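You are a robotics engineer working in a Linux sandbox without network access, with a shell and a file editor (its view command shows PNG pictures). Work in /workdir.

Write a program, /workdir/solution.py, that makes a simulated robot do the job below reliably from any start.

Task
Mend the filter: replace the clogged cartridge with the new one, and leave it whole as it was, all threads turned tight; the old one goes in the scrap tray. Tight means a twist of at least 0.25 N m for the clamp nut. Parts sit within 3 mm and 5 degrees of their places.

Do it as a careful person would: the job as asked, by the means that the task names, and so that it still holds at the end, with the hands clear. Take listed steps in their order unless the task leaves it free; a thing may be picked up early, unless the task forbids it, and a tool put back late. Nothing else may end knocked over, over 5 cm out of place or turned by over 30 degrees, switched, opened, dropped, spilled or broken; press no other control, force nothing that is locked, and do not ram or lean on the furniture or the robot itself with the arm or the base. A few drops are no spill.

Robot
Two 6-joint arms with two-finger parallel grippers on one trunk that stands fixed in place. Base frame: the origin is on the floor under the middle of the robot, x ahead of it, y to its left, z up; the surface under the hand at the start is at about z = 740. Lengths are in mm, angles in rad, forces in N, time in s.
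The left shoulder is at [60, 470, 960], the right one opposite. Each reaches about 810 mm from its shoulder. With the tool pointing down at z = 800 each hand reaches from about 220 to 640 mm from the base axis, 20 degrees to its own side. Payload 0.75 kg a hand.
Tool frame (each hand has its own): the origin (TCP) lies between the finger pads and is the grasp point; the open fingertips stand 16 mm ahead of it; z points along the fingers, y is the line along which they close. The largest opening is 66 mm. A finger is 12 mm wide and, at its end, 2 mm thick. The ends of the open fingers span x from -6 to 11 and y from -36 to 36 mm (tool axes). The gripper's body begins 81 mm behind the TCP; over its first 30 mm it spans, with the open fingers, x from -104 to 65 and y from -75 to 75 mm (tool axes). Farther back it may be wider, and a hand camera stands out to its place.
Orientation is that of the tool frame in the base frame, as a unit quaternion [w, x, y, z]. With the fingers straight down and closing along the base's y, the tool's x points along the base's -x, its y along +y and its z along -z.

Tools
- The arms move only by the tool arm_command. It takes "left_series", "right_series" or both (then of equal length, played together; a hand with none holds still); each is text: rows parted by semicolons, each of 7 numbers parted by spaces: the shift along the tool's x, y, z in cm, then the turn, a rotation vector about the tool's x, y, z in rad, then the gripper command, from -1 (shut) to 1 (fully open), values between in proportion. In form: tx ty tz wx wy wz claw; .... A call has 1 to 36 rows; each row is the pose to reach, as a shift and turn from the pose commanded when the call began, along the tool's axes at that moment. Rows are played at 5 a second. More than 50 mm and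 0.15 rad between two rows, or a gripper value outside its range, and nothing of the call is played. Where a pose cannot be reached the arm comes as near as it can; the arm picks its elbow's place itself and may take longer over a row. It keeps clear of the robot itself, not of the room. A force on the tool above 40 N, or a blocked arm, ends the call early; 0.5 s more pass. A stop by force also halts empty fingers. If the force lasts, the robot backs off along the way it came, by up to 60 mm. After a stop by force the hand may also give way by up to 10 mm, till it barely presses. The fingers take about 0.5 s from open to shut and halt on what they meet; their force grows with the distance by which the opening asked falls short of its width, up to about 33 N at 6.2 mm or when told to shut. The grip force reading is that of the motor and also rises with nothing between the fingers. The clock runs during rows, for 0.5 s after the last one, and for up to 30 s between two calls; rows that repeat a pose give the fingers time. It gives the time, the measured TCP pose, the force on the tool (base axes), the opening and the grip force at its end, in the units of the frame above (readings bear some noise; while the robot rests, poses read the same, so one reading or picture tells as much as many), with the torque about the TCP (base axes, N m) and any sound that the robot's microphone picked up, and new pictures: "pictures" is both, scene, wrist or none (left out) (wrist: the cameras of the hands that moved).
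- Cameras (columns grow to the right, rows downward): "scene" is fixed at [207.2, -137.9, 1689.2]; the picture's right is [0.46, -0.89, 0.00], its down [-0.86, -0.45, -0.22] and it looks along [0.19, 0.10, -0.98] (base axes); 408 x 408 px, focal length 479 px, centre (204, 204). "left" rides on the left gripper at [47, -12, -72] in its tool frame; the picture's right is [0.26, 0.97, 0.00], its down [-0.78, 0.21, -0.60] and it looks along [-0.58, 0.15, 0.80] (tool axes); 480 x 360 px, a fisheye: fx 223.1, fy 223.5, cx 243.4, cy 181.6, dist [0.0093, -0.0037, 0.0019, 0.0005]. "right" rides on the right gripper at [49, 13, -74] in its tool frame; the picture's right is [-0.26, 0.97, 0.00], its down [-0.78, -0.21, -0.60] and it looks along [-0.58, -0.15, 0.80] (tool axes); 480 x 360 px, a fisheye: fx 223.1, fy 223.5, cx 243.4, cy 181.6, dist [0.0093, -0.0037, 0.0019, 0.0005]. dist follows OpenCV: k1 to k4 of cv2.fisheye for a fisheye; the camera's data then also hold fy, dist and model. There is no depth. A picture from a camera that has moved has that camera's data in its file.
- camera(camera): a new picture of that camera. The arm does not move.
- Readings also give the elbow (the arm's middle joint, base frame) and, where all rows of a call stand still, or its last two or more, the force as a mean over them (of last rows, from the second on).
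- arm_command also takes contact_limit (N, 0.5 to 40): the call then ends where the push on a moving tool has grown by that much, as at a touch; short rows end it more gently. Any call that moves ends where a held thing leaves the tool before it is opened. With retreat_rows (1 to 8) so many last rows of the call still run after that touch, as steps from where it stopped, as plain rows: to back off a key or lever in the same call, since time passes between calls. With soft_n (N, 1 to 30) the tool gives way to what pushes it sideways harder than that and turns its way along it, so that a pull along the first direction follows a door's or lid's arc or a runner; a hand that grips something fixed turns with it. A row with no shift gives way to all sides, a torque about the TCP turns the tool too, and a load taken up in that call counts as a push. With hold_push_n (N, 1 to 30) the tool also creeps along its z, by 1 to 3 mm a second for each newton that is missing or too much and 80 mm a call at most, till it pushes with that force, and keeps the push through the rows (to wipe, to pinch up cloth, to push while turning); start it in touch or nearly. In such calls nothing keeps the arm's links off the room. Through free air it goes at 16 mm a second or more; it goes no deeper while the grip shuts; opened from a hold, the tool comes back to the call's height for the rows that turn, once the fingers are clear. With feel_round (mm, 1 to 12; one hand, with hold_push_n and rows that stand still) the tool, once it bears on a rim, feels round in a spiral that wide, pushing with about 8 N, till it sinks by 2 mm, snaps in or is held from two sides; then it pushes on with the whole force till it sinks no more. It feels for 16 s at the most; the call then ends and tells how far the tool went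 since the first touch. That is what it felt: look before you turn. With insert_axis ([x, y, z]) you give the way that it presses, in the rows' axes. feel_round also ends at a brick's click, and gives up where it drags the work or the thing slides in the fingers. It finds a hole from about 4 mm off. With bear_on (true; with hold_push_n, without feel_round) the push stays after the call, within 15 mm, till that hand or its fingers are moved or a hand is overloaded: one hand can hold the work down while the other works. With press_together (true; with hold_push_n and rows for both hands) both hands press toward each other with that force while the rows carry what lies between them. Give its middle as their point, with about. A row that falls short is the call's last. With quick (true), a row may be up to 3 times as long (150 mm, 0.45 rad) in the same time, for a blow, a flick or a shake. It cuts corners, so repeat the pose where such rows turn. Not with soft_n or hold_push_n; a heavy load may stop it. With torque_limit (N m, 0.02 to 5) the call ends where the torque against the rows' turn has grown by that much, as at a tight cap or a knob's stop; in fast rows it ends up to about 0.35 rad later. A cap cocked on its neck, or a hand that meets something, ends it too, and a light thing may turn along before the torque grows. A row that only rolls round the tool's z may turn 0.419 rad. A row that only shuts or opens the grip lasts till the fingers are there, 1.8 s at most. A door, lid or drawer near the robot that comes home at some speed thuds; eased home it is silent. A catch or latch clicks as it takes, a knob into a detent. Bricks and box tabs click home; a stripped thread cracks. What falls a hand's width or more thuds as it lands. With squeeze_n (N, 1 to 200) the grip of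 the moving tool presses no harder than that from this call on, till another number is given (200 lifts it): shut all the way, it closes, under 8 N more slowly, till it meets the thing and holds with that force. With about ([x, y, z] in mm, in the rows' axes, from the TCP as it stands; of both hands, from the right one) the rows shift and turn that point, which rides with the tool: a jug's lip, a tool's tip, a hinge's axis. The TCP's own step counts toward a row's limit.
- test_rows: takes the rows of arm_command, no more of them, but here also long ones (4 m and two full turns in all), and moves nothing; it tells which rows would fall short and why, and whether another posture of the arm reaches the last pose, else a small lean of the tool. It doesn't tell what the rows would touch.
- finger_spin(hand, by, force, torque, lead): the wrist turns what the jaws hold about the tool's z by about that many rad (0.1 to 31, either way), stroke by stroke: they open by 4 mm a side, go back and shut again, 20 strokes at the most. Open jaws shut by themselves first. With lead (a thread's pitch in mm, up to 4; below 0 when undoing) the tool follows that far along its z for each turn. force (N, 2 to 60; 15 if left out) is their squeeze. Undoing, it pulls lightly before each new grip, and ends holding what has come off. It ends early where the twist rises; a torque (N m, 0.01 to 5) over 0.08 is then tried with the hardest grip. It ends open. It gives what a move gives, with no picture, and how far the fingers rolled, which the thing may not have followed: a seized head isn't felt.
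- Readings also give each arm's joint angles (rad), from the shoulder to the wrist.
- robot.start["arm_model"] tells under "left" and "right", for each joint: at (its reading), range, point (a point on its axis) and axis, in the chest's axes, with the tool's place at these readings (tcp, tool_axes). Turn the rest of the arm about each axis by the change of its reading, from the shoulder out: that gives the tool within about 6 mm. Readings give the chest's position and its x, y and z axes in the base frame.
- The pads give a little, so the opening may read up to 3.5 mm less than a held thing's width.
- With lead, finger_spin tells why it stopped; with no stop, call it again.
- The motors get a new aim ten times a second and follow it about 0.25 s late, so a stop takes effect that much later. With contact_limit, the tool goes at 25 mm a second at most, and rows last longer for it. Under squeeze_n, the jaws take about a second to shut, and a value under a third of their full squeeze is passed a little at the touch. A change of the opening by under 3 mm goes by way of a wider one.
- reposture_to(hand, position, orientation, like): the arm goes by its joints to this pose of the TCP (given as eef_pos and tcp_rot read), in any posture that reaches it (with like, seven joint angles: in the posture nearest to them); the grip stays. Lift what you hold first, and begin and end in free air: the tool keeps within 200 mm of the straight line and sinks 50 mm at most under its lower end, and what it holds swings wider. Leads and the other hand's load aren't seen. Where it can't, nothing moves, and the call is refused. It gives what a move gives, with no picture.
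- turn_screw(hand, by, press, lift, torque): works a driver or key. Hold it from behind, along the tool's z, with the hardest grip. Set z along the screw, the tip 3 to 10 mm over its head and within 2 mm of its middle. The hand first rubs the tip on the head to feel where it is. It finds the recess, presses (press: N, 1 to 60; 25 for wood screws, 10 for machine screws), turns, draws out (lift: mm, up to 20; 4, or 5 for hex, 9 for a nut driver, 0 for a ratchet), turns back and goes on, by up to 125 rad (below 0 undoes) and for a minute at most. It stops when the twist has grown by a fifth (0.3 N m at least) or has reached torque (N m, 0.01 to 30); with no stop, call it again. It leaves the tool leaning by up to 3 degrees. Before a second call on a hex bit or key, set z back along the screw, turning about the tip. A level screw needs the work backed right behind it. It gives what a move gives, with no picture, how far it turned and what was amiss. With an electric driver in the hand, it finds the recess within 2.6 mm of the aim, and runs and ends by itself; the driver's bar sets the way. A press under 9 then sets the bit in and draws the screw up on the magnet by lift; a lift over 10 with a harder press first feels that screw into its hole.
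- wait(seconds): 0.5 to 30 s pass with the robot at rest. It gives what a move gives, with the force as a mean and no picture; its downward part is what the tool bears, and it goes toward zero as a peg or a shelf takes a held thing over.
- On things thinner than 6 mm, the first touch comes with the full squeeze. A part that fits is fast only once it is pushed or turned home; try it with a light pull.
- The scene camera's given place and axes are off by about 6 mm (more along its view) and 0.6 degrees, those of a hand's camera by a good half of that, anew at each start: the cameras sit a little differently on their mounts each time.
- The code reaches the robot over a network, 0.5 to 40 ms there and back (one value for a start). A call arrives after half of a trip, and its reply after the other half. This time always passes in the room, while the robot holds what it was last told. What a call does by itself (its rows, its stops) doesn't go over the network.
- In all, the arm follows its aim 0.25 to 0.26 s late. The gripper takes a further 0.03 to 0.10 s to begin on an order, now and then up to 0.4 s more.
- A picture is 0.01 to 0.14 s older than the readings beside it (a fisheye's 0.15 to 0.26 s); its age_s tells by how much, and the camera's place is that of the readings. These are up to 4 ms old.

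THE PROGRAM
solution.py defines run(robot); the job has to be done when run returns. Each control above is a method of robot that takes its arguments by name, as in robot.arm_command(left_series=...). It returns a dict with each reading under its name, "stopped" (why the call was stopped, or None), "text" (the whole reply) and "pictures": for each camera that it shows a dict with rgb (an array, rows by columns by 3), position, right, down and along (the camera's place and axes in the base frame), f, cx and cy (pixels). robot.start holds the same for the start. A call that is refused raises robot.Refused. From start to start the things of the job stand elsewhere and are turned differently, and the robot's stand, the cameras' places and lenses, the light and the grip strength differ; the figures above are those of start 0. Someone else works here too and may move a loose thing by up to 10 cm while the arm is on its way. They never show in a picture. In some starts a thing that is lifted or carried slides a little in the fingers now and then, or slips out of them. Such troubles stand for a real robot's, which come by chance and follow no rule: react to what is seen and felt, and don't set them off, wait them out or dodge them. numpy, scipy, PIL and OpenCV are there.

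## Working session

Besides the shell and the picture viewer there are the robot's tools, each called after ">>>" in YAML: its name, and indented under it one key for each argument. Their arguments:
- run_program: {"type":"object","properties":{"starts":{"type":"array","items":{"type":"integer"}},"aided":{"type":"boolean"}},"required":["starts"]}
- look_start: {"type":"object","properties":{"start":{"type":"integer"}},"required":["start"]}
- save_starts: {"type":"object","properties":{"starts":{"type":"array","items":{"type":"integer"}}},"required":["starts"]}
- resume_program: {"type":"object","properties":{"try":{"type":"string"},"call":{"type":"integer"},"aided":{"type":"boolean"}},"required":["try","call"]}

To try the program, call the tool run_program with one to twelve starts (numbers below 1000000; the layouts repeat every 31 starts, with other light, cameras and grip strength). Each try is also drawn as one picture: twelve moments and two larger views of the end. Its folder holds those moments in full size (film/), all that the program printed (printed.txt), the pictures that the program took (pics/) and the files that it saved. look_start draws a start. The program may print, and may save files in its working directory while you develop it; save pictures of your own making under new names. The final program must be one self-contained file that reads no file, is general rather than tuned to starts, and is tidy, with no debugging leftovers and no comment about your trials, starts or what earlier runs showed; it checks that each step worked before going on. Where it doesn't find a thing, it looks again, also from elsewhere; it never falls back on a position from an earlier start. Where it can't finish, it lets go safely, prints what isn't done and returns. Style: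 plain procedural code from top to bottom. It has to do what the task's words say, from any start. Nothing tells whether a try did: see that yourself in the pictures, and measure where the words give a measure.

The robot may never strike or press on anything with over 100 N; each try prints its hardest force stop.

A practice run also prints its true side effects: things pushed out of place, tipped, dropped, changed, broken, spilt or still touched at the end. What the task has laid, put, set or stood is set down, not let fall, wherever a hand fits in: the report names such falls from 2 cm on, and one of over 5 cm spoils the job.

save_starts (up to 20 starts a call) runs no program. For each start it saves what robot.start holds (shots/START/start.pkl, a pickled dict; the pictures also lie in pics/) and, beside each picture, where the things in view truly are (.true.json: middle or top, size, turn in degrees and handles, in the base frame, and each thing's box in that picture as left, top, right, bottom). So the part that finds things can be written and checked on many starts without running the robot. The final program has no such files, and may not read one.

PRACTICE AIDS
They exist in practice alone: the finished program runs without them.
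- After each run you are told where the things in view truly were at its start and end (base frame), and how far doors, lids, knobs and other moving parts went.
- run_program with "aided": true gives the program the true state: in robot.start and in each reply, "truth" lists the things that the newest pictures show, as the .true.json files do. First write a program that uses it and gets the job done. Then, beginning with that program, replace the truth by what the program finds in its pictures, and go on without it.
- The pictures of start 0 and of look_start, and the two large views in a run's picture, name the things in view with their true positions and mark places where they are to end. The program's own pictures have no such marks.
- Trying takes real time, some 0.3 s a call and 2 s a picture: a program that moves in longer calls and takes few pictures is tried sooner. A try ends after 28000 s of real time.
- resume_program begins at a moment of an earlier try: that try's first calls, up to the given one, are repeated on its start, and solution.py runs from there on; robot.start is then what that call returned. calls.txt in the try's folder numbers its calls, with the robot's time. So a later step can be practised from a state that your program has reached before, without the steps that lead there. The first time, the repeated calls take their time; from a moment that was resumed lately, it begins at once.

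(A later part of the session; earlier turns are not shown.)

View /workdir/tmp/a.png

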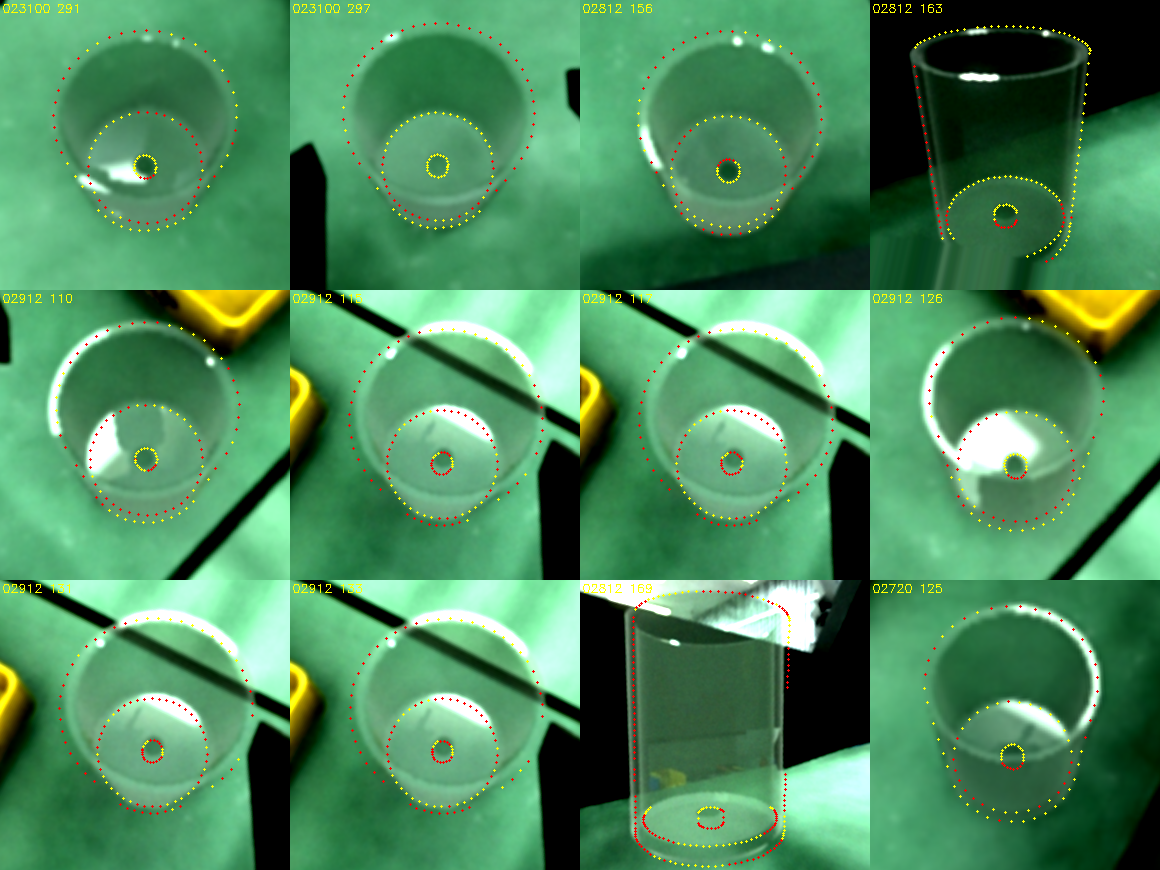

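```bash
cd /workdir && wc -l dev/*.py && cat dev/vis.py
```

```text
  211 dev/ctl.py
   27 dev/dbg.py
   40 dev/geo.py
  878 dev/job.py
  508 dev/vis.py
  109 dev/wrap.py
 1773 total
"""Replaces the clogged cartridge of the filter.

The hand camera finds the things by matching simple solid models to its pictures. Sightings of the
bolted filter also teach how far the arm's readings are off. Lengths are in mm, angles in rad.
"""
from types import SimpleNamespace

import cv2
import numpy as np
from scipy.spatial.transform import Rotation

UP = np.array([0.0, 0.0, 1.0])
QUARTER = np.pi / 2


class Unfinished(Exception):
    """The job cannot go on."""


class OutOfReach(Unfinished):
    """The arm in use cannot see or get at a part."""


class Lost(Exception):
    """A part is not where it should be, and has to be fetched again."""


# ---------------------------------------------------------------- poses

def frame(place=(0, 0, 0), turn=(0, 0, 0)):
    """4 x 4 pose from a position and a rotation vector or matrix."""
    pose = np.eye(4)
    turn = np.array(turn, float)
    pose[:3, :3] = turn if turn.ndim == 2 else cv2.Rodrigues(turn)[0]
    pose[:3, 3] = place
    return pose


def inverse(pose):
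    return frame(-pose[:3, :3].T @ pose[:3, 3], pose[:3, :3].T)


def carry(pose, points):
    return np.asarray(points, float) @ pose[:3, :3].T + pose[:3, 3]


def rotvec(pose):
    return Rotation.from_matrix(pose[:3, :3]).as_rotvec()


def unit(v):
    v = np.asarray(v, float)
    return v / (np.linalg.norm(v, axis=-1, keepdims=True) + 1e-12)


def swing(a, b):
    """The least rotation that takes direction a to direction b."""
    axis = np.cross(a, b)
    return unit(axis) * np.arctan2(np.linalg.norm(axis), np.dot(a, b))


def difference(pose, other):
    """Shift and turn, in base axes, that lead from other to pose."""
    return np.r_[pose[:3, 3] - other[:3, 3], rotvec(pose @ inverse(other))]


def displaced(pose, shift=(0, 0, 0), turn=(0, 0, 0)):
    return frame(pose[:3, 3] + shift, frame(turn=turn)[:3, :3] @ pose[:3, :3])


def apart(pose, other):
    """Level distance between two poses."""
    return np.hypot(*(pose[:2, 3] - other[:2, 3]))


def flat(heading):
    return np.array([np.cos(heading), np.sin(heading), 0])


def ramp(value, zero, one):
    return np.clip((value - zero) / (one - zero), 0, 1)


# ---------------------------------------------------------------- the things

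HIDDEN, MAT, PLATE, BLOCK, RED, RED_TOP, CAP, PLEATS, HOLE, SOOT, GLASS, YELLOW = range(12)
COLOURS = np.array([
    [0, 0, 0], [105, 140, 118], [100, 100, 108], [85, 120, 160], [150, 45, 42], [205, 75, 70],
    [240, 240, 238], [155, 150, 138], [60, 60, 60], [45, 45, 42], [117, 135, 122], [190, 165, 55]], float)
WOOD_COLOUR = np.array([180.0, 162.0, 112.0])


def box(paint, half_x, half_y, foot, top):
    return "box", paint, np.array([-half_x, -half_y, foot]), np.array([half_x, half_y, top])


def can(paint, radius, foot, top):
    return "can", paint, np.array([-radius, -radius, foot]), np.array([radius, radius, top])


def model(name, shapes, seat=0.0, tilts=(), waist=0.0):
    """A thing whose origin is the middle of its foot.

    seat: that foot's height in the whole filter. tilts: how far from upright it may lie after a
    fall. waist: where along its axis it is gripped then."""
    half_x, half_y, height = np.max([shape[3] for shape in shapes], 0)
    return SimpleNamespace(name=name, shapes=shapes, seat=seat, tilts=tilts, waist=waist, height=height,
                           radius=half_x, size=np.linalg.norm([half_x, half_y, height / 2]))


def middle(thing, pose):
    return carry(pose, thing.height / 2 * UP)


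def resting(part, ground, tilt=0.0, heading=0.0):
    """The pose of a round part whose middle is over the point ground, tilted toward heading."""
    pose = frame(turn=heading * UP) @ frame(turn=(0, tilt, 0)) @ frame(-part.height / 2 * UP)
    corners = [(x, 0, z) for _, _, low, high in part.shapes for x in (low[0], high[0]) for z in (low[2], high[2])]
    return displaced(pose, ground - carry(pose, corners)[:, 2].min() * UP)


def postures(part, ground):
    """All the ways in which a part can rest on the point ground, upright first."""
    return [resting(part, ground, tilt, heading) for tilt in (0, *part.tilts)
            for heading in np.arange(12 if np.sin(tilt) > 0.1 else 1) * np.pi / 6]


def lifted(shapes, height):
    return [(kind, paint, low + height * UP, high + height * UP) for kind, paint, low, high in shapes]


TABLE = 740.0
ROD_TOP = 128.4
PITCH = 1.25
THREAD = 7.5
TRAY_FLOOR = 4.0
NUT = model("clamp nut", [can(RED, 10, 0, 13.2), can(RED, 18.9, 13.2, 27.95),
                          can(RED_TOP, 18.9, 27.95, 28)], 116, (0.97, QUARTER, np.pi), 20.5)
DOME = model("dome", [can(GLASS, 28, 0, 76)], 40, (QUARTER, np.pi), 46)
DOME_CEILING, DOME_HOLE = can(GLASS, 25.2, 71.5, 71.6), can(GLASS, 4.8, 71.6, 76)
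OLD = model("clogged cartridge", [can(SOOT, 19, 0, 60)], 48, (QUARTER,), 34)
NEW = model("new cartridge", [can(CAP, 19, 0, 3), can(PLEATS, 18.5, 3, 57), can(CAP, 19, 57, 59.95),
                              can(HOLE, 5.3, 59.95, 60)], 48, (QUARTER,), 34)
TRAY = model("scrap tray", [box(YELLOW, 75, 60, 0, 35)])
BASE = model("filter", [box(PLATE, 54.9, 75, 0, 6), box(BLOCK, 37.2, 44.4, 6, 38.7),
                        box(HIDDEN, 12, 78, 10, 34)])
ROD = [can(HIDDEN, 25, 38.7, 48), can(HIDDEN, 4, 48, ROD_TOP)]
WHOLE = model("filter", [*BASE.shapes, can(HIDDEN, 29.5, DOME.seat, NUT.seat - 12),
                         *lifted(NUT.shapes[1:], NUT.seat)])
OPENED = model("filter", [*BASE.shapes, can(HIDDEN, 29.5, DOME.seat, ROD_TOP)])


# ---------------------------------------------------------------- pictures

def given_pose(pic):
    axes = np.array([pic["right"], pic["down"], pic["along"]], float).T
    return frame(pic["position"], Rotation.from_matrix(axes).as_matrix())


def project(pic, points):
    """Pixels of points that are given in the camera's frame."""
    x, y, z = np.moveaxis(np.asarray(points, float), -1, 0)
    if pic.get("model") == "fisheye":
        r = np.hypot(x, y) + 1e-9
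        angle = np.arctan2(r, z)
        scale = angle * np.polyval([*pic["dist"][::-1], 1], angle ** 2) / r
    else:
        scale = 1 / np.maximum(z, 1)
    return np.stack([pic["cx"] + pic["f"] * x * scale,
                     pic["cy"] + pic.get("fy", pic["f"]) * y * scale], -1)


def rays(pic, pixels):
    """Unit rays of pixels, in the camera's frame."""
    u, v = np.moveaxis(np.asarray(pixels, float), -1, 0)
    x, y = (u - pic["cx"]) / pic["f"], (v - pic["cy"]) / pic.get("fy", pic["f"])
    if pic.get("model") != "fisheye":
        return unit(np.stack([x, y, np.ones_like(x)], -1))
    r = angle = np.hypot(x, y) + 1e-9
    for _ in range(4):
        angle = r / np.polyval([*pic["dist"][::-1], 1], angle ** 2)
    return np.stack([np.sin(angle) * x / r, np.sin(angle) * y / r, np.cos(angle)], -1)


def sample(image, pixels):
    pixels = np.asarray(pixels, np.float32)
    return cv2.remap(image, pixels[..., 0], pixels[..., 1], cv2.INTER_CUBIC,
                     borderMode=cv2.BORDER_REPLICATE)


def in_view(pic, pixels):
    """Which of a table of pixels lie in the picture and clear of the fingers."""
    rows, cols = pic["rgb"].shape[:2]
    u, v = pixels[..., 0], pixels[..., 1]
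    inside = (u > 1) & (u < cols - 2) & (v > 1) & (v < rows - 2)
    if "fingers" in pic:
        inside &= (np.hypot(u - pic["cx"], v - pic["cy"]) < 236) & (sample(pic["fingers"], pixels) == 0)
    return inside


def patches(cells, width):
    """Those of the marked cells that lie in patches at least so many cells wide."""
    disc = cv2.getStructuringElement(cv2.MORPH_ELLIPSE, (width, width))
    return cv2.morphologyEx(np.uint8(cells), cv2.MORPH_OPEN, disc) > 0


def wood_as_mat(colour):
    """Repaints the bare wood beside the mat, also where it shows through the dome, so that both look alike."""
    r, g, b = np.log(np.moveaxis(colour, -1, 0) + 8)
    warmth = np.where((r > b) & (r - b < 0.6) & (r - g < 0.4 * (r - b)), r - b, 0)
    by_wood = ramp(cv2.blur(np.float32(patches(warmth > 0.32, 9)), (81, 81)), 0.02, 0.15)
    return np.float32(colour * (COLOURS[MAT] / WOOD_COLOUR) ** (by_wood * warmth / 0.45)[..., None])


def balanced(pic):
    """Adds the picture with its brightness and colour cast evened out on the green mat."""
    rgb = pic["rgb"].astype(np.float32)
    r, g, b = np.moveaxis(cv2.GaussianBlur(rgb, (0, 0), 2) + 1, -1, 0)
    mat = (g * g > 1.25 * r * b) & (g > 50) & (b > 0.85 * r) & (b < 1.1 * g)
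    gain = COLOURS[MAT] / np.median(rgb[mat], 0) if mat.sum() > 1500 else np.ones(3)
    return dict(pic, colour=wood_as_mat(cv2.GaussianBlur(rgb * gain, (0, 0), 0.7)), pose=given_pose(pic))


def likeness(colour):
    """How well each pixel suits each paint (0 to 1)."""
    r, g, b = np.log(np.moveaxis(np.maximum(colour, 0), -1, 0) + 8)
    green, light = g - (r + b) / 2, colour.mean(-1)
    plain = ramp(np.abs(r - b), 0.45, 0.3)
    grey = plain * ramp(np.abs(green), 0.16, 0.08)
    on_mat = (green > 0.12) & (plain > 0.5)
    green_share = green / (np.percentile(green[on_mat], 60) if on_mat.sum() > 50 else 0.21)
    red = ramp(r - g, 0.35, 0.6) * ramp(g - b, 0.55, 0.3)
    glass = (plain * ramp(green_share, 0.9, 0.76) * ramp(green_share, 0.15, 0.35)
             * ramp(light, 60, 85) * ramp(light, 215, 180))
    return {MAT: plain * ramp(green, 0.1, 0.15) * ramp(green, 0.5, 0.4),
            PLATE: grey * ramp(light, 170, 130), BLOCK: ramp(b - r, 0.25, 0.45) * ramp(b - g, 0.05, 0.15),
            RED: red, RED_TOP: red, GLASS: glass,
            CAP: grey * ramp(light, 135, 180), PLEATS: grey * ramp(light, 235, 200) * ramp(light, 40, 70),
            SOOT: ramp(light, 90, 65) * ramp(green, 0.2, 0.12),
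            YELLOW: ramp(g - b, 0.45, 0.7) * ramp(r - g, 0.5, 0.35)}


# ---------------------------------------------------------------- finding things by their colours

def ray_depths(shape, origin, directions):
    """How far each ray goes till it meets the shape (inf where it misses)."""
    kind, _, low, high = shape
    d = np.where(np.abs(directions) < 1e-9, 1e-9, directions)
    a, b = (low - origin) / d, (high - origin) / d
    enter, leave = np.minimum(a, b).max(-1), np.maximum(a, b).min(-1)
    if kind == "can":
        square = d[..., 0] ** 2 + d[..., 1] ** 2
        middle = -(d[..., :2] @ origin[:2]) / square
        spread = middle ** 2 - (origin[:2] @ origin[:2] - high[0] ** 2) / square
        root = np.sqrt(np.maximum(spread, 0))
        enter, leave = np.maximum(enter, middle - root), np.minimum(leave, middle + root)
    return np.where((enter < leave) & (enter > 0), enter, np.inf)


def paints_along(shapes, eye, directions):
    """The paint and the depth that rays from eye meet."""
    paint, depth = np.full(directions.shape[:-1], MAT), np.full(directions.shape[:-1], np.inf)
    for shape in shapes:
        met = ray_depths(shape, eye, directions)
        paint[met < depth] = shape[1]
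        depth = np.minimum(depth, met)
    return paint, depth


def match(pic, thing, pose, span):
    """Slides a thing level, by up to span, to where the picture looks most like it.

    Returns that pose and a score (0 to 1)."""
    eye, centre = pic["pose"][:3, 3], middle(thing, pose)
    grain = thing.size / 17
    slide = int(span / grain) + 1
    steps = grain * np.arange(-20 - slide, 21 + slide)
    across = unit(np.cross(centre - eye, [1, 0, 0]))
    points = centre + steps[:, None] * across + steps[:, None, None] * unit(np.cross(centre - eye, across))
    pixels = project(pic, carry(inverse(pic["pose"]), points))
    seen = in_view(pic, pixels)
    if not seen[20:-20, 20:-20].any():
        return pose, 0.0
    suits = likeness(sample(pic["colour"], pixels))
    directions = unit(points[slide:-slide, slide:-slide] - eye) @ pose[:3, :3]
    paint = paints_along(thing.shapes, carry(inverse(pose), eye), directions)[0]
    regions = [(paint == p, suits[p]) for p in suits if p != MAT and np.sum(paint == p) > 8]
    ring = (cv2.dilate(np.uint8(paint != MAT), np.ones((7, 7), np.uint8)) > 0) & (paint == MAT)
    alike = np.max([suit for _, suit in regions], 0)
    regions.append((ring, (0.6 + 0.4 * suits[MAT]) * (1 - 0.9 * alike)))
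    logs = [np.log(0.02 + cv2.matchTemplate(np.float32(np.where(seen, suit, 0.25)),
                                            np.float32(mask / mask.sum()), cv2.TM_CCORR))
            for mask, suit in regions]
    score = np.exp(np.average(logs, 0, [np.sqrt(mask.sum()) for mask, _ in regions]))
    row, col = np.unravel_index(score.argmax(), score.shape)
    ray = points[row + 20, col + 20] - eye
    return displaced(pose, eye + ray * (centre[2] - eye[2]) / ray[2] - centre), float(score.max())


def best_of(findings):
    return max(findings, key=lambda finding: finding[1])


def search(pic, thing, poses, plausible=lambda pose: True):
    """Slides each of the poses all over the table. Returns the best match and its score."""
    found = [match(pic, thing, displaced(pose, (x, y, 0)), 60)
             for x in range(190, 740, 90) for y in range(-450, 541, 90) for pose in poses]
    found = sorted((finding for finding in found if plausible(finding[0])), key=lambda finding: -finding[1])
    return best_of([(poses[0], 0.0), *(match(pic, thing, pose, 15) for pose, _ in found[:12])])


# ---------------------------------------------------------------- measuring things by their edges

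RESTING = [10, 10, 1, 0.008, 0.008, 0.15]


def outline(shape, eye, spacing):
    """Points and tangents along the edges of a shape as seen from eye."""
    kind, _, low, high = shape
    points, tangents, lines = [], [], []
    if kind == "box":
        corners = np.array([[x, y, z] for x in (low[0], high[0]) for y in (low[1], high[1])
                            for z in (low[2], high[2])])
        lines = [(corners[i], corners[i | bit]) for i in range(8) for bit in (1, 2, 4) if not i & bit]
    else:
        radius = high[0]
        angles = np.linspace(0, 2 * np.pi, max(20, int(2 * np.pi * radius / spacing)), endpoint=False)
        ring = np.stack([np.cos(angles), np.sin(angles), 0 * angles], 1)
        for z in (high[2], low[2])[:1 + int(high[2] - low[2] > 0.5)]:
            points.append(radius * ring + z * UP)
            tangents.append(np.cross(UP, ring))
        away = np.hypot(eye[0], eye[1])
        if away > radius:
            for side in (-1, 1):
                at = radius * flat(np.arctan2(eye[1], eye[0]) + side * np.arccos(radius / away))
                lines.append((at + low[2] * UP, at + high[2] * UP))
    for a, b in lines:
        across = np.linalg.norm(np.cross(b - a, unit((a + b) / 2 - eye)))
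        along = np.linspace(0, 1, int(across / spacing) + 1)[1:-1, None]
        points.append(a + along * (b - a))
        tangents.append(np.repeat(unit(b - a)[None], len(along), 0))
    return np.concatenate(points), np.concatenate(tangents)


def edge_normals(pic, pose, points, tangents):
    pixels = project(pic, carry(pose, points))
    along = unit(project(pic, carry(pose, points + 0.05 * tangents)) - pixels)
    return pixels, np.stack([-along[:, 1], along[:, 0]], 1)


def visible_edges(pic, pose, shapes):
    """Edge points of a body that part two paints, and the change of colour across each."""
    eye = inverse(pose)[:3, 3]
    parts = [outline(s, eye, 4 * np.linalg.norm(eye - s[3][2] * UP) / pic["f"])
             for s in shapes if s[1] != HIDDEN]
    points, tangents = (np.concatenate(part) for part in zip(*parts))
    pixels, normals = edge_normals(pic, pose, points, tangents)
    probes = pixels[:, None] + np.array([-3, -0.15, 0.15, 3])[:, None] * normals[:, None]
    paint, depth = paints_along(shapes, eye, rays(pic, probes) @ pose[:3, :3])
    paint[(paint == HIDDEN) & np.isin(paint, (RED, RED_TOP)).any(1, keepdims=True)] = GLASS
    keep = (paint[:, 0] == paint[:, 1]) & (paint[:, 2] == paint[:, 3]) & (paint[:, 1] != paint[:, 2])
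    keep &= ((paint != HIDDEN) & in_view(pic, probes)).all(1)
    keep &= np.abs(depth[:, 1:3].min(1) - np.linalg.norm(points - eye, axis=1)) < 12
    change = COLOURS[paint[:, 2]] - COLOURS[paint[:, 1]]
    by_light = np.isin(paint, (CAP, HOLE, SOOT)).any(1) | np.isin(paint, (RED, RED_TOP)).all(1)
    change[~by_light] -= change[~by_light].mean(1, keepdims=True)
    return points[keep], pixels[keep], normals[keep], change[keep]


def dome_edges(pic, pose, shapes):
    """Edge points of the standing dome: it greys what is behind it, and its lid is a little brighter."""
    eye, edges = inverse(pose)[:3, 3], []
    for shape in (*shapes, DOME_CEILING, DOME_HOLE):
        points, pixels, normals, change = visible_edges(pic, pose, [shape])
        inward = np.sign(change[:, :1])
        behind = pic["colour"][tuple(np.round(pixels[:, ::-1]).astype(int).T)]
        light = behind.mean(1, keepdims=True)
        change = np.clip(light, 105, 150) - behind
        if shape is DOME_CEILING:
            near = np.sum((eye - points)[:, :2] * points[:, :2], 1, keepdims=True) > 0
            change = np.where(near, 22, change + 10)
        elif shape is DOME_HOLE:
            change = np.full_like(change, -22)
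        plain = np.linalg.norm(change, axis=1) > 10
        edges.append([values[plain] for values in (points, pixels, normals, inward * change)])
    return [np.concatenate(values) for values in zip(*edges)]


def find_edges(pic, pixels, normals, change, reach):
    """Where, along each normal, the colour changes as expected, and how clearly (0 to 1)."""
    steps = np.arange(-reach - 1.5, reach + 1.6, 0.5)
    line = pixels[:, None] + steps[:, None] * normals[:, None]
    side = np.stack([normals[:, 1], -normals[:, 0]], 1)[:, None]
    colour = sum(sample(pic["colour"], line + k * side) for k in (-1.3, 0, 1.3)) / 3
    level = np.einsum("nsc,nc->ns", colour, change / (change ** 2).sum(1, keepdims=True))
    rise, steps = level[:, 4:] - level[:, :-4], steps[2:-2]
    peak = (rise[:, 1:-1] >= rise[:, :-2]) & (rise[:, 1:-1] >= rise[:, 2:])
    score = np.where(peak, np.minimum(rise[:, 1:-1], 0.4), -1) * (1 - 0.4 * (steps[1:-1] / reach) ** 2)
    row, best = np.arange(len(pixels)), score.argmax(1) + 1
    a, b, c = rise[row, best - 1], rise[row, best], rise[row, best + 1]
    offset = steps[best] + 0.25 * np.clip((a - c) / np.minimum(a - 2 * b + c, -1e-6), -2, 2)
    return pixels + offset[:, None] * normals, ramp(score.max(1), 0.05, 0.2)


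def align(pic, guess, edges, slack, hub, reaches):
    """Moves a body's pose (camera frame) till its edges lie on those of the picture.

    slack: how far (mm, rad) it may stray from guess, along and about the axes of its frame hub.
    Returns the pose and the share of the edge points that were found."""
    pose, share, weight = guess, 0.0, 1 / np.asarray(slack, float)
    for reach in reaches:
        points, pixels, normals, change = edges(pose)
        if len(points) < 8:
            return pose, 0.0
        found, clear = find_edges(pic, pixels, normals, change, reach)
        for scale in np.maximum(0.5, reach / np.arange(1.5, 8, 1.5)):
            trials = [pose @ hub @ frame(s[:3], s[3:]) @ inverse(hub) for s in 1e-4 * np.eye(7, 6, -1)]
            misses = np.array([((project(pic, carry(t, points)) - found) * normals).sum(1) for t in trials])
            miss, slope = misses[0], (misses[1:] - misses[0]).T / 1e-4
            trust = clear / (1 + (miss / scale) ** 2) / max(0.8, scale)
            stray = difference(inverse(guess @ hub) @ pose @ hub, frame())
            step = np.linalg.lstsq(np.vstack([slope * trust[:, None], np.diag(weight)]),
                                   -np.r_[miss * trust, stray * weight], rcond=None)[0]
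            pose = pose @ hub @ frame(step[:3], step[3:]) @ inverse(hub)
            share = float(np.mean((np.abs(miss) < 1.2) & (clear > 0.2)))
    return pose, share


def measure(pic, thing, pose, slack, reaches=(12, 6, 3), axes=np.eye(3)):
    """A thing's exact pose in the base frame, and the share of its edges that were found.

    On its side the see-through dome differs from the mat by hue alone."""
    edges = visible_edges
    if thing is DOME and abs(pose[2, 2]) > 0.5:
        edges = dome_edges
    elif thing is DOME:
        pic = dict(pic, colour=121 * pic["colour"] / (pic["colour"].mean(-1, keepdims=True) + 1))
    seen, share = align(pic, inverse(pic["pose"]) @ pose, lambda p: edges(pic, p, thing.shapes), slack,
                        frame((thing.height - 12) * UP, pose[:3, :3].T @ axes), reaches)
    return pic["pose"] @ seen, share


def recognise(pic, part, ground, span):
    """The pose of a part that rests in any posture within span of ground, and how sure that is (0 to 1)."""
    found = [match(pic, part, match(pic, part, pose, span)[0], 10) for pose in postures(part, ground)]
    bar = max(0.45, best_of(found)[1] - 0.12)
    fits = [(found[0][0], 0.0)]
    for guess, score in found:
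        if score > bar:
            pose, share = measure(pic, part, guess, RESTING)
            afloat = (middle(part, pose) - middle(part, guess))[2]
            fits.append((pose, share * score / (1 + (afloat / 10) ** 2)))
    return best_of(fits)


FINGER_LINES = np.array([[[14.5, 17.6, -20], [7.2, 2.1, 16]], [[7.2, 0, 16], [-2.7, 0, 16]],
                         [[-2.7, 0, 16], [-19.05, 4.56, -30]]])
FINGER_HULLS = [np.array([[7.2, 0, 16], [7.2, 2.1, 16], [-2.7, 0, 16], [-28, 7, -56], [20, 5.5, -40],
                          [19, 27, -40], [14.5, 17.6, -20], [-19, 4.6, -30], [-11, 2.3, -7]]),
                np.array([[20, 5.5, -40], [27, 6, -47], [27, 7, -55], [20, 7, -62], [-28, 7, -56],
                          [-28, 9, -75], [-28, 35, -75], [20, 32, -62], [27, 30, -55], [27, 30, -46],
                          [19, 29, -38]])]


def finger_points(points, side, width):
    return (points + [0, width / 2, 0]) * [1, side, 1]


def hull_mask(pic, bodies):
    """The pixels covered by convex bodies, each given as points in the camera's frame."""
    mask = np.zeros(pic["rgb"].shape[:2], np.uint8)
    for points in bodies:
        cv2.fillConvexPoly(mask, cv2.convexHull(np.round(project(pic, points)).astype(np.int32)), 1)
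    return cv2.dilate(mask, np.ones((5, 5), np.uint8))


def finger_mask(pic, mount, width):
    bodies = [finger_points((hull[:, None] + hull[None]).reshape(-1, 3) / 2, side, width)
              for side in (-1, 1) for hull in FINGER_HULLS]
    return hull_mask(pic, [carry(inverse(mount), body) for body in bodies])


def finger_edges(width):
    """Points and tangents along the outline of both fingers, in the tool frame."""
    points, tangents = [], []
    spots = (np.linspace(0.2, 0.92, 14), np.linspace(0.25, 0.75, 5), np.linspace(0.08, 0.9, 14))
    for side in (-1, 1):
        for (a, b), along in zip(finger_points(FINGER_LINES, side, width), spots):
            points += [a + t * (b - a) for t in along]
            tangents += [side * unit(b - a)] * len(along)
    return np.array(points), np.array(tangents)


def measure_mount(pic, mount, width):
    """The hand camera's true pose in the tool frame, and the share of the fingers' outline that agrees."""
    points, tangents = finger_edges(width)
    change = np.tile(COLOURS[MAT] - COLOURS[SOOT], (len(points), 1))
    starts = [displaced(inverse(mount), (x, y, z))
              for x in range(-12, 13, 2) for y in range(-12, 13, 2) for z in range(-28, 29, 4)]
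    contrasts = []
    for start in starts:
        pixels, normals = edge_normals(pic, start, points, tangents)
        light = ramp(sample(pic["colour"], [pixels + k * normals for k in (-8, -3, 3, 8)]).mean(-1), 60, 100)
        contrasts.append(np.mean(light[2:] - light[:2]))
    pose, share = best_of(align(pic, starts[i], lambda p: (points, *edge_normals(pic, p, points, tangents), change),
                                [5, 5, 5, 0.006, 0.006, 0.006], frame(mount[:3, 3]), (8, 5, 2.5, 2))
                          for i in np.argsort(contrasts)[:-6:-1])
    return inverse(pose), share
```

```bash
cd /workdir && cat tmp/t27.py; cat tmp/dd.py; cat mk.sh
```

```text
from dd import *
X=[d for d in D if d['t']['tilt']>160];ims=[]
for d in X:
    pic=P(d);im,to=crop(pic,d['c'],55,290);e=S.resting(S.DOME,np.array([*d['c'][:2],d['table']]),np.pi)
    g,sc=S.match(pic,S.DOME,S.match(pic,S.DOME,e,20)[0],10);p,s=S.measure(pic,S.DOME,e,S.RESTING);p2,s2=S.measure(pic,S.DOME,g,S.RESTING)
    r,su=S.recognise(pic,S.DOME,np.array([*d['c'][:2],d['table']]),20)
    print(d['run'],d['i'],'score %.2f off %.1f | from true %.2f off %.1f | from guess %.2f off %.1f | rec %.2f tilt %.0f'%(sc,S.apart(g,e),s,S.apart(p,e),s2,S.apart(p2,e),su,np.degrees(np.arccos(r[2,2]))))
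    Pt,px,n,ch=S.dome_edges(pic,S.inverse(pic['pose'])@p,S.DOME.shapes);f,c=S.find_edges(pic,px,n,ch,3)
    for q,a,b,cc in zip(to(S.carry(p,Pt)),px,f,c): cv2.circle(im,tuple(np.round(q).astype(int)),1,(0,255,255) if np.hypot(*(a-b))<1.2 and cc>.2 else (0,0,255),-1)
    cv2.putText(im,'%s %d'%(d['run'][:3]+d['run'][9:],d['i']),(2,12),0,.4,(0,255,255));ims.append(im)
mont(ims[:2]+ims[5:15],'tmp/a.png',4,1)
from off import *
D=pickle.load(open('tmp/D.pkl','rb'))
def P(d):
    p=d['pic'];return dict(S.balanced(p),pose=p['pose'])
def crop(pic,c,size=50,out=240,gain=2.5):
    eye=pic['pose'][:3,3];z=S.unit(c-eye);x=S.unit(np.cross(z,S.UP));y=np.cross(z,x)
    s=np.linspace(-size,size,out);pts=c+s[None,:,None]*x+s[:,None,None]*y
    im=S.sample(pic['colour'],S.project(pic,S.carry(S.inverse(pic['pose']),pts)))
    def to(q):
        q=np.asarray(q)-eye;q=q*(np.linalg.norm(c-eye)/(q@z))[...,None];return np.stack([q@x,q@y],-1)/size*out/2+out/2
    return np.uint8(np.clip((im[...,::-1]-125)*gain+128,0,255)).copy(),to
#!/bin/bash
# mk.sh [last_step [run step]]
cd /workdir; cat dev/vis.py dev/ctl.py dev/job.py dev/wrap.py > solution.py
echo "_LAST=${1:-99}" >> solution.py
if [ -n "$2" ]; then echo "_RES=('$2',$3)" >> solution.py; grep "== step $3" runs/$2/out.txt; else echo "_RES=None" >> solution.py; fi
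[ -n "$EXTRA" ] && cat $EXTRA >> solution.py
python3 -c "import solution"
```

```bash
cd /workdir && cat dev/ctl.py
```

```text
# ---------------------------------------------------------------- where the arm truly is

JOINTS = [0, 1, 3, 4, 5, 6]


def reading(rig, name):
    return np.array(rig.reply[f"{rig.hand}_{name}"], float)


def read_pose(rig):
    return frame(reading(rig, "eef_pos"), Rotation.from_quat(np.roll(reading(rig, "tcp_rot"), -1)).as_matrix())


def arm_at(rig, joints):
    """The tool's pose at these joint angles, and how it moves with each joint."""
    arm = rig.robot.start["arm_model"][rig.hand]
    chain, hinges = rig.chest, []
    for i, angle in zip(JOINTS, joints):
        point, axis = np.array(arm["point"][i]), unit(arm["axis"][i])
        hinges.append((carry(chain, point), chain[:3, :3] @ axis))
        chain = chain @ frame(point, axis * (angle - arm["at"][i])) @ frame(-point)
    tool = chain @ frame(arm["tcp"], np.array(arm["tool_axes"]).T)
    return tool, np.array([[*np.cross(axis, tool[:3, 3] - point), *axis] for point, axis in hinges]).T


def joints_for(rig, pose):
    joints = reading(rig, "joint angles")[JOINTS]
    scale = np.array([1, 1, 1, 200, 200, 200.0])
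    for _ in range(25):
        tool, slope = arm_at(rig, joints)
        slope = slope * scale[:, None]
        step = np.linalg.solve(slope.T @ slope + 200 * np.eye(6), slope.T @ (difference(pose, tool) * scale))
        joints = joints + step / max(1, np.abs(step).max() / 0.3)
        if np.abs(step).max() < 1e-3:
            break
    return joints


def error_kinship(a, b):
    """Covariance of the readings' errors at two postures, each (joints, slope).

    The errors are mostly fixed offsets of the joints, with a rest that changes slowly."""
    offsets = np.radians([3.0, 1.0, 1.0, 3.5, 2.5, 2.5]) ** 2
    near = np.exp(-0.5 * np.sum(((a[0] - b[0]) / [0.6, 0.4, 0.5, 1.0, 0.8, 4.0]) ** 2))
    return ((a[1] * offsets) @ b[1].T + np.diag([30, 30, 5, 0, 0, 0]) ** 2
            + near * np.diag([2, 2, 2, 0.01, 0.01, 0.01]) ** 2)


def learn_error(rig, true_pose, doubt):
    """Adds a sighting of the tool's true pose to a Gaussian process of the readings' errors."""
    joints = reading(rig, "joint angles")[JOINTS]
    rig.sightings[rig.hand].append(((joints, arm_at(rig, joints)[1]), difference(true_pose, read_pose(rig)),
                                    doubt * np.array([0.3, 0.3, 0.5, 0.003, 0.003, 0.003])))
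    postures, errors, noise = zip(*rig.sightings[rig.hand])
    kinship = np.block([[error_kinship(a, b) for b in postures] for a in postures])
    rig.weights[rig.hand] = np.linalg.solve(kinship + np.diag(np.concatenate(noise) ** 2), np.concatenate(errors))


def reading_error(rig, joints):
    if not rig.sightings[rig.hand]:
        return np.zeros((2, 3))
    here = joints, arm_at(rig, joints)[1]
    kinship = np.hstack([error_kinship(here, posture) for posture, _, _ in rig.sightings[rig.hand]])
    return (kinship @ rig.weights[rig.hand]).reshape(2, 3)


def tool_pose(rig):
    """Where the tool truly is."""
    return displaced(read_pose(rig), *reading_error(rig, reading(rig, "joint angles")[JOINTS]))


def as_read(rig, pose):
    """The reading at which the tool truly has this pose."""
    goal = pose
    for _ in range(2):
        goal = displaced(pose, *-reading_error(rig, joints_for(rig, goal)))
    return goal


# ---------------------------------------------------------------- moving the arm

WRIST = np.array([0.0, 0.0, -200.0])
FULL_STRETCH = 606.0
WIDE = 66.0


def shoulder(rig, hand=None):
    return carry(rig.chest, rig.robot.start["arm_model"][hand or rig.hand]["point"][1])


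def outward(rig, place):
    x, y, _ = place - shoulder(rig)
    return np.arctan2(y, x)


def reach(rig, pose, hand=None):
    """Level distance of a pose from the shoulder."""
    return apart(pose, frame(shoulder(rig, hand)))


def stretch(rig, pose):
    """Distance of the wrist from the shoulder with the tool at a pose."""
    return np.linalg.norm(carry(pose, WRIST) - shoulder(rig))


def pointing(rig, place, lean=0.0, twist=0.0):
    """A tool pose that points down, turned by twist from facing away from the shoulder, then leant out."""
    return frame(place, (outward(rig, place) + twist) * UP) @ frame(turn=(0, np.pi - lean, 0))


def reachable(rig, pose, limit=585):
    """The pose, leant out as far as it takes for the arm to reach it."""
    for _ in range(50):
        if stretch(rig, pose) > limit:
            pose = displaced(pose, turn=0.02 * np.cross(flat(outward(rig, pose[:3, 3])), UP))
    return pose


def play(rig, shift, turn, count, rest=0, **options):
    """Plays a shift and turn (tool axes) in count rows, and notices when a held part has gone."""
    rows = [" ".join(f"{v:.5f}" for v in (*(shift * part / 10), *(turn * part), 2 * rig.width / WIDE - 1))
            for part in np.minimum(np.arange(1, count + rest + 1) / count, 1)]
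    rig.reply = rig.robot.arm_command(**{rig.hand + "_series": ";".join(rows)}, **options)
    if rig.held and (reading(rig, "opening") < 2 * rig.held.radius - 7
                     or "left the tool" in (rig.reply["stopped"] or "")):
        raise Lost(f"the {rig.held.name} slipped out of the fingers")
    return rig.reply["stopped"]


def push(rig, shift, turn=(0, 0, 0), pace=35.0, **options):
    """Moves the command by a shift and turn in base axes, pace mm to a row. Returns why it stopped."""
    axes = read_pose(rig)[:3, :3]
    count = np.clip(np.ceil(max(np.linalg.norm(shift) / pace, np.linalg.norm(turn) / 0.13)), 1, 34)
    return play(rig, axes.T @ shift, axes.T @ turn, count, **options)


def roll(rig, angle, advance=0.0, pace=0.4, **options):
    """Turns the tool about its own axis, clockwise as seen from above."""
    return play(rig, advance * UP, angle * UP, np.clip(np.ceil(abs(angle) / pace), 1, 34), **options)


def wrist_twist(rig):
    """How far the hand is turned anticlockwise from the middle of its range."""
    axis = arm_at(rig, reading(rig, "joint angles")[JOINTS])[1][3:, -1]
    return -reading(rig, "joint angles")[-1] * np.sign(axis @ read_pose(rig)[:3, 2])


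def set_fingers(rig, width):
    rig.width = width
    play(rig, np.zeros(3), np.zeros(3), 1, rest=2)
    return reading(rig, "opening")


def move(rig, pose, **options):
    return push(rig, *difference(as_read(rig, pose), read_pose(rig)).reshape(2, 3), **options)


def settle(rig, pose, within=1.3, height=3.0, point=(0, 0, 0), tries=7):
    """Nudges the arm through its friction till the tool's point lies where pose puts it."""
    goal = as_read(rig, pose)
    for _ in range(tries):
        now = read_pose(rig)
        miss, turn = carry(goal, point) - carry(now, point), difference(goal, now)[3:]
        level = abs(miss[2]) < height
        if level and np.hypot(*miss[:2]) < within and np.linalg.norm(turn[:2]) < 0.008 + 0.004 * within:
            return
        if nudge(rig, goal, point, miss[2] * (0.2 if level else 0.8)):
            return


def nudge(rig, goal, point, climb):
    """Takes out most of the level miss of the tool's point from the reading goal, and climbs."""
    now = read_pose(rig)
    turn = 0.6 * difference(goal, now)[3:]
    shift = (carry(goal, point) - carry(now, point)) * [0.8, 0.8, 0] + climb * UP
    return push(rig, shift - np.cross(turn, now[:3, :3] @ point), turn, pace=8)


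def rise(rig, height):
    """Lifts the tool straight up to about this height over the table, if it is lower."""
    for _ in range(3):
        now = tool_pose(rig)
        lack = rig.table + height - now[2, 3]
        if lack > 5:
            move(rig, reachable(rig, displaced(now, (lack + 8) * UP), 594), pace=20)


def travel(rig, pose):
    """Goes to a pose by way of a height where hand and load clear the filter."""
    if apart(pose, tool_pose(rig)) > 25 or np.linalg.norm(difference(pose, tool_pose(rig))[3:]) > 0.4:
        cruise = ROD_TOP + 24 + max(28, rig.held.height if rig.held else 0)
        rise(rig, cruise)
        above = reachable(rig, displaced(pose, max(0, rig.table + cruise - pose[2, 3]) * UP), 592)
        if abs(wrist_twist(rig)) > 0.6 and abs(difference(above, tool_pose(rig))[5]) > 0.6:
            roll(rig, wrist_twist(rig))
        move(rig, above)
    if np.linalg.norm(difference(pose, tool_pose(rig))[:3]) > 15:
        move(rig, reachable(rig, pose, 598), pace=25)


def hand_picture(rig):
    rig.reply = rig.robot.wait(seconds=0.5)
    pic = balanced(rig.robot.camera(camera=rig.hand)["pictures"][rig.hand])
    width = reading(rig, "opening")
    mount, share = rig.mounts.get(rig.hand, (None, -1))
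    if not rig.sightings[rig.hand]:
        new = measure_mount(pic, inverse(read_pose(rig)) @ pic["pose"], width)
        mount, share = rig.mounts[rig.hand] = new if new[1] > share else (mount, share)
    return dict(pic, fingers=finger_mask(pic, mount, width), pose=tool_pose(rig) @ mount)
```

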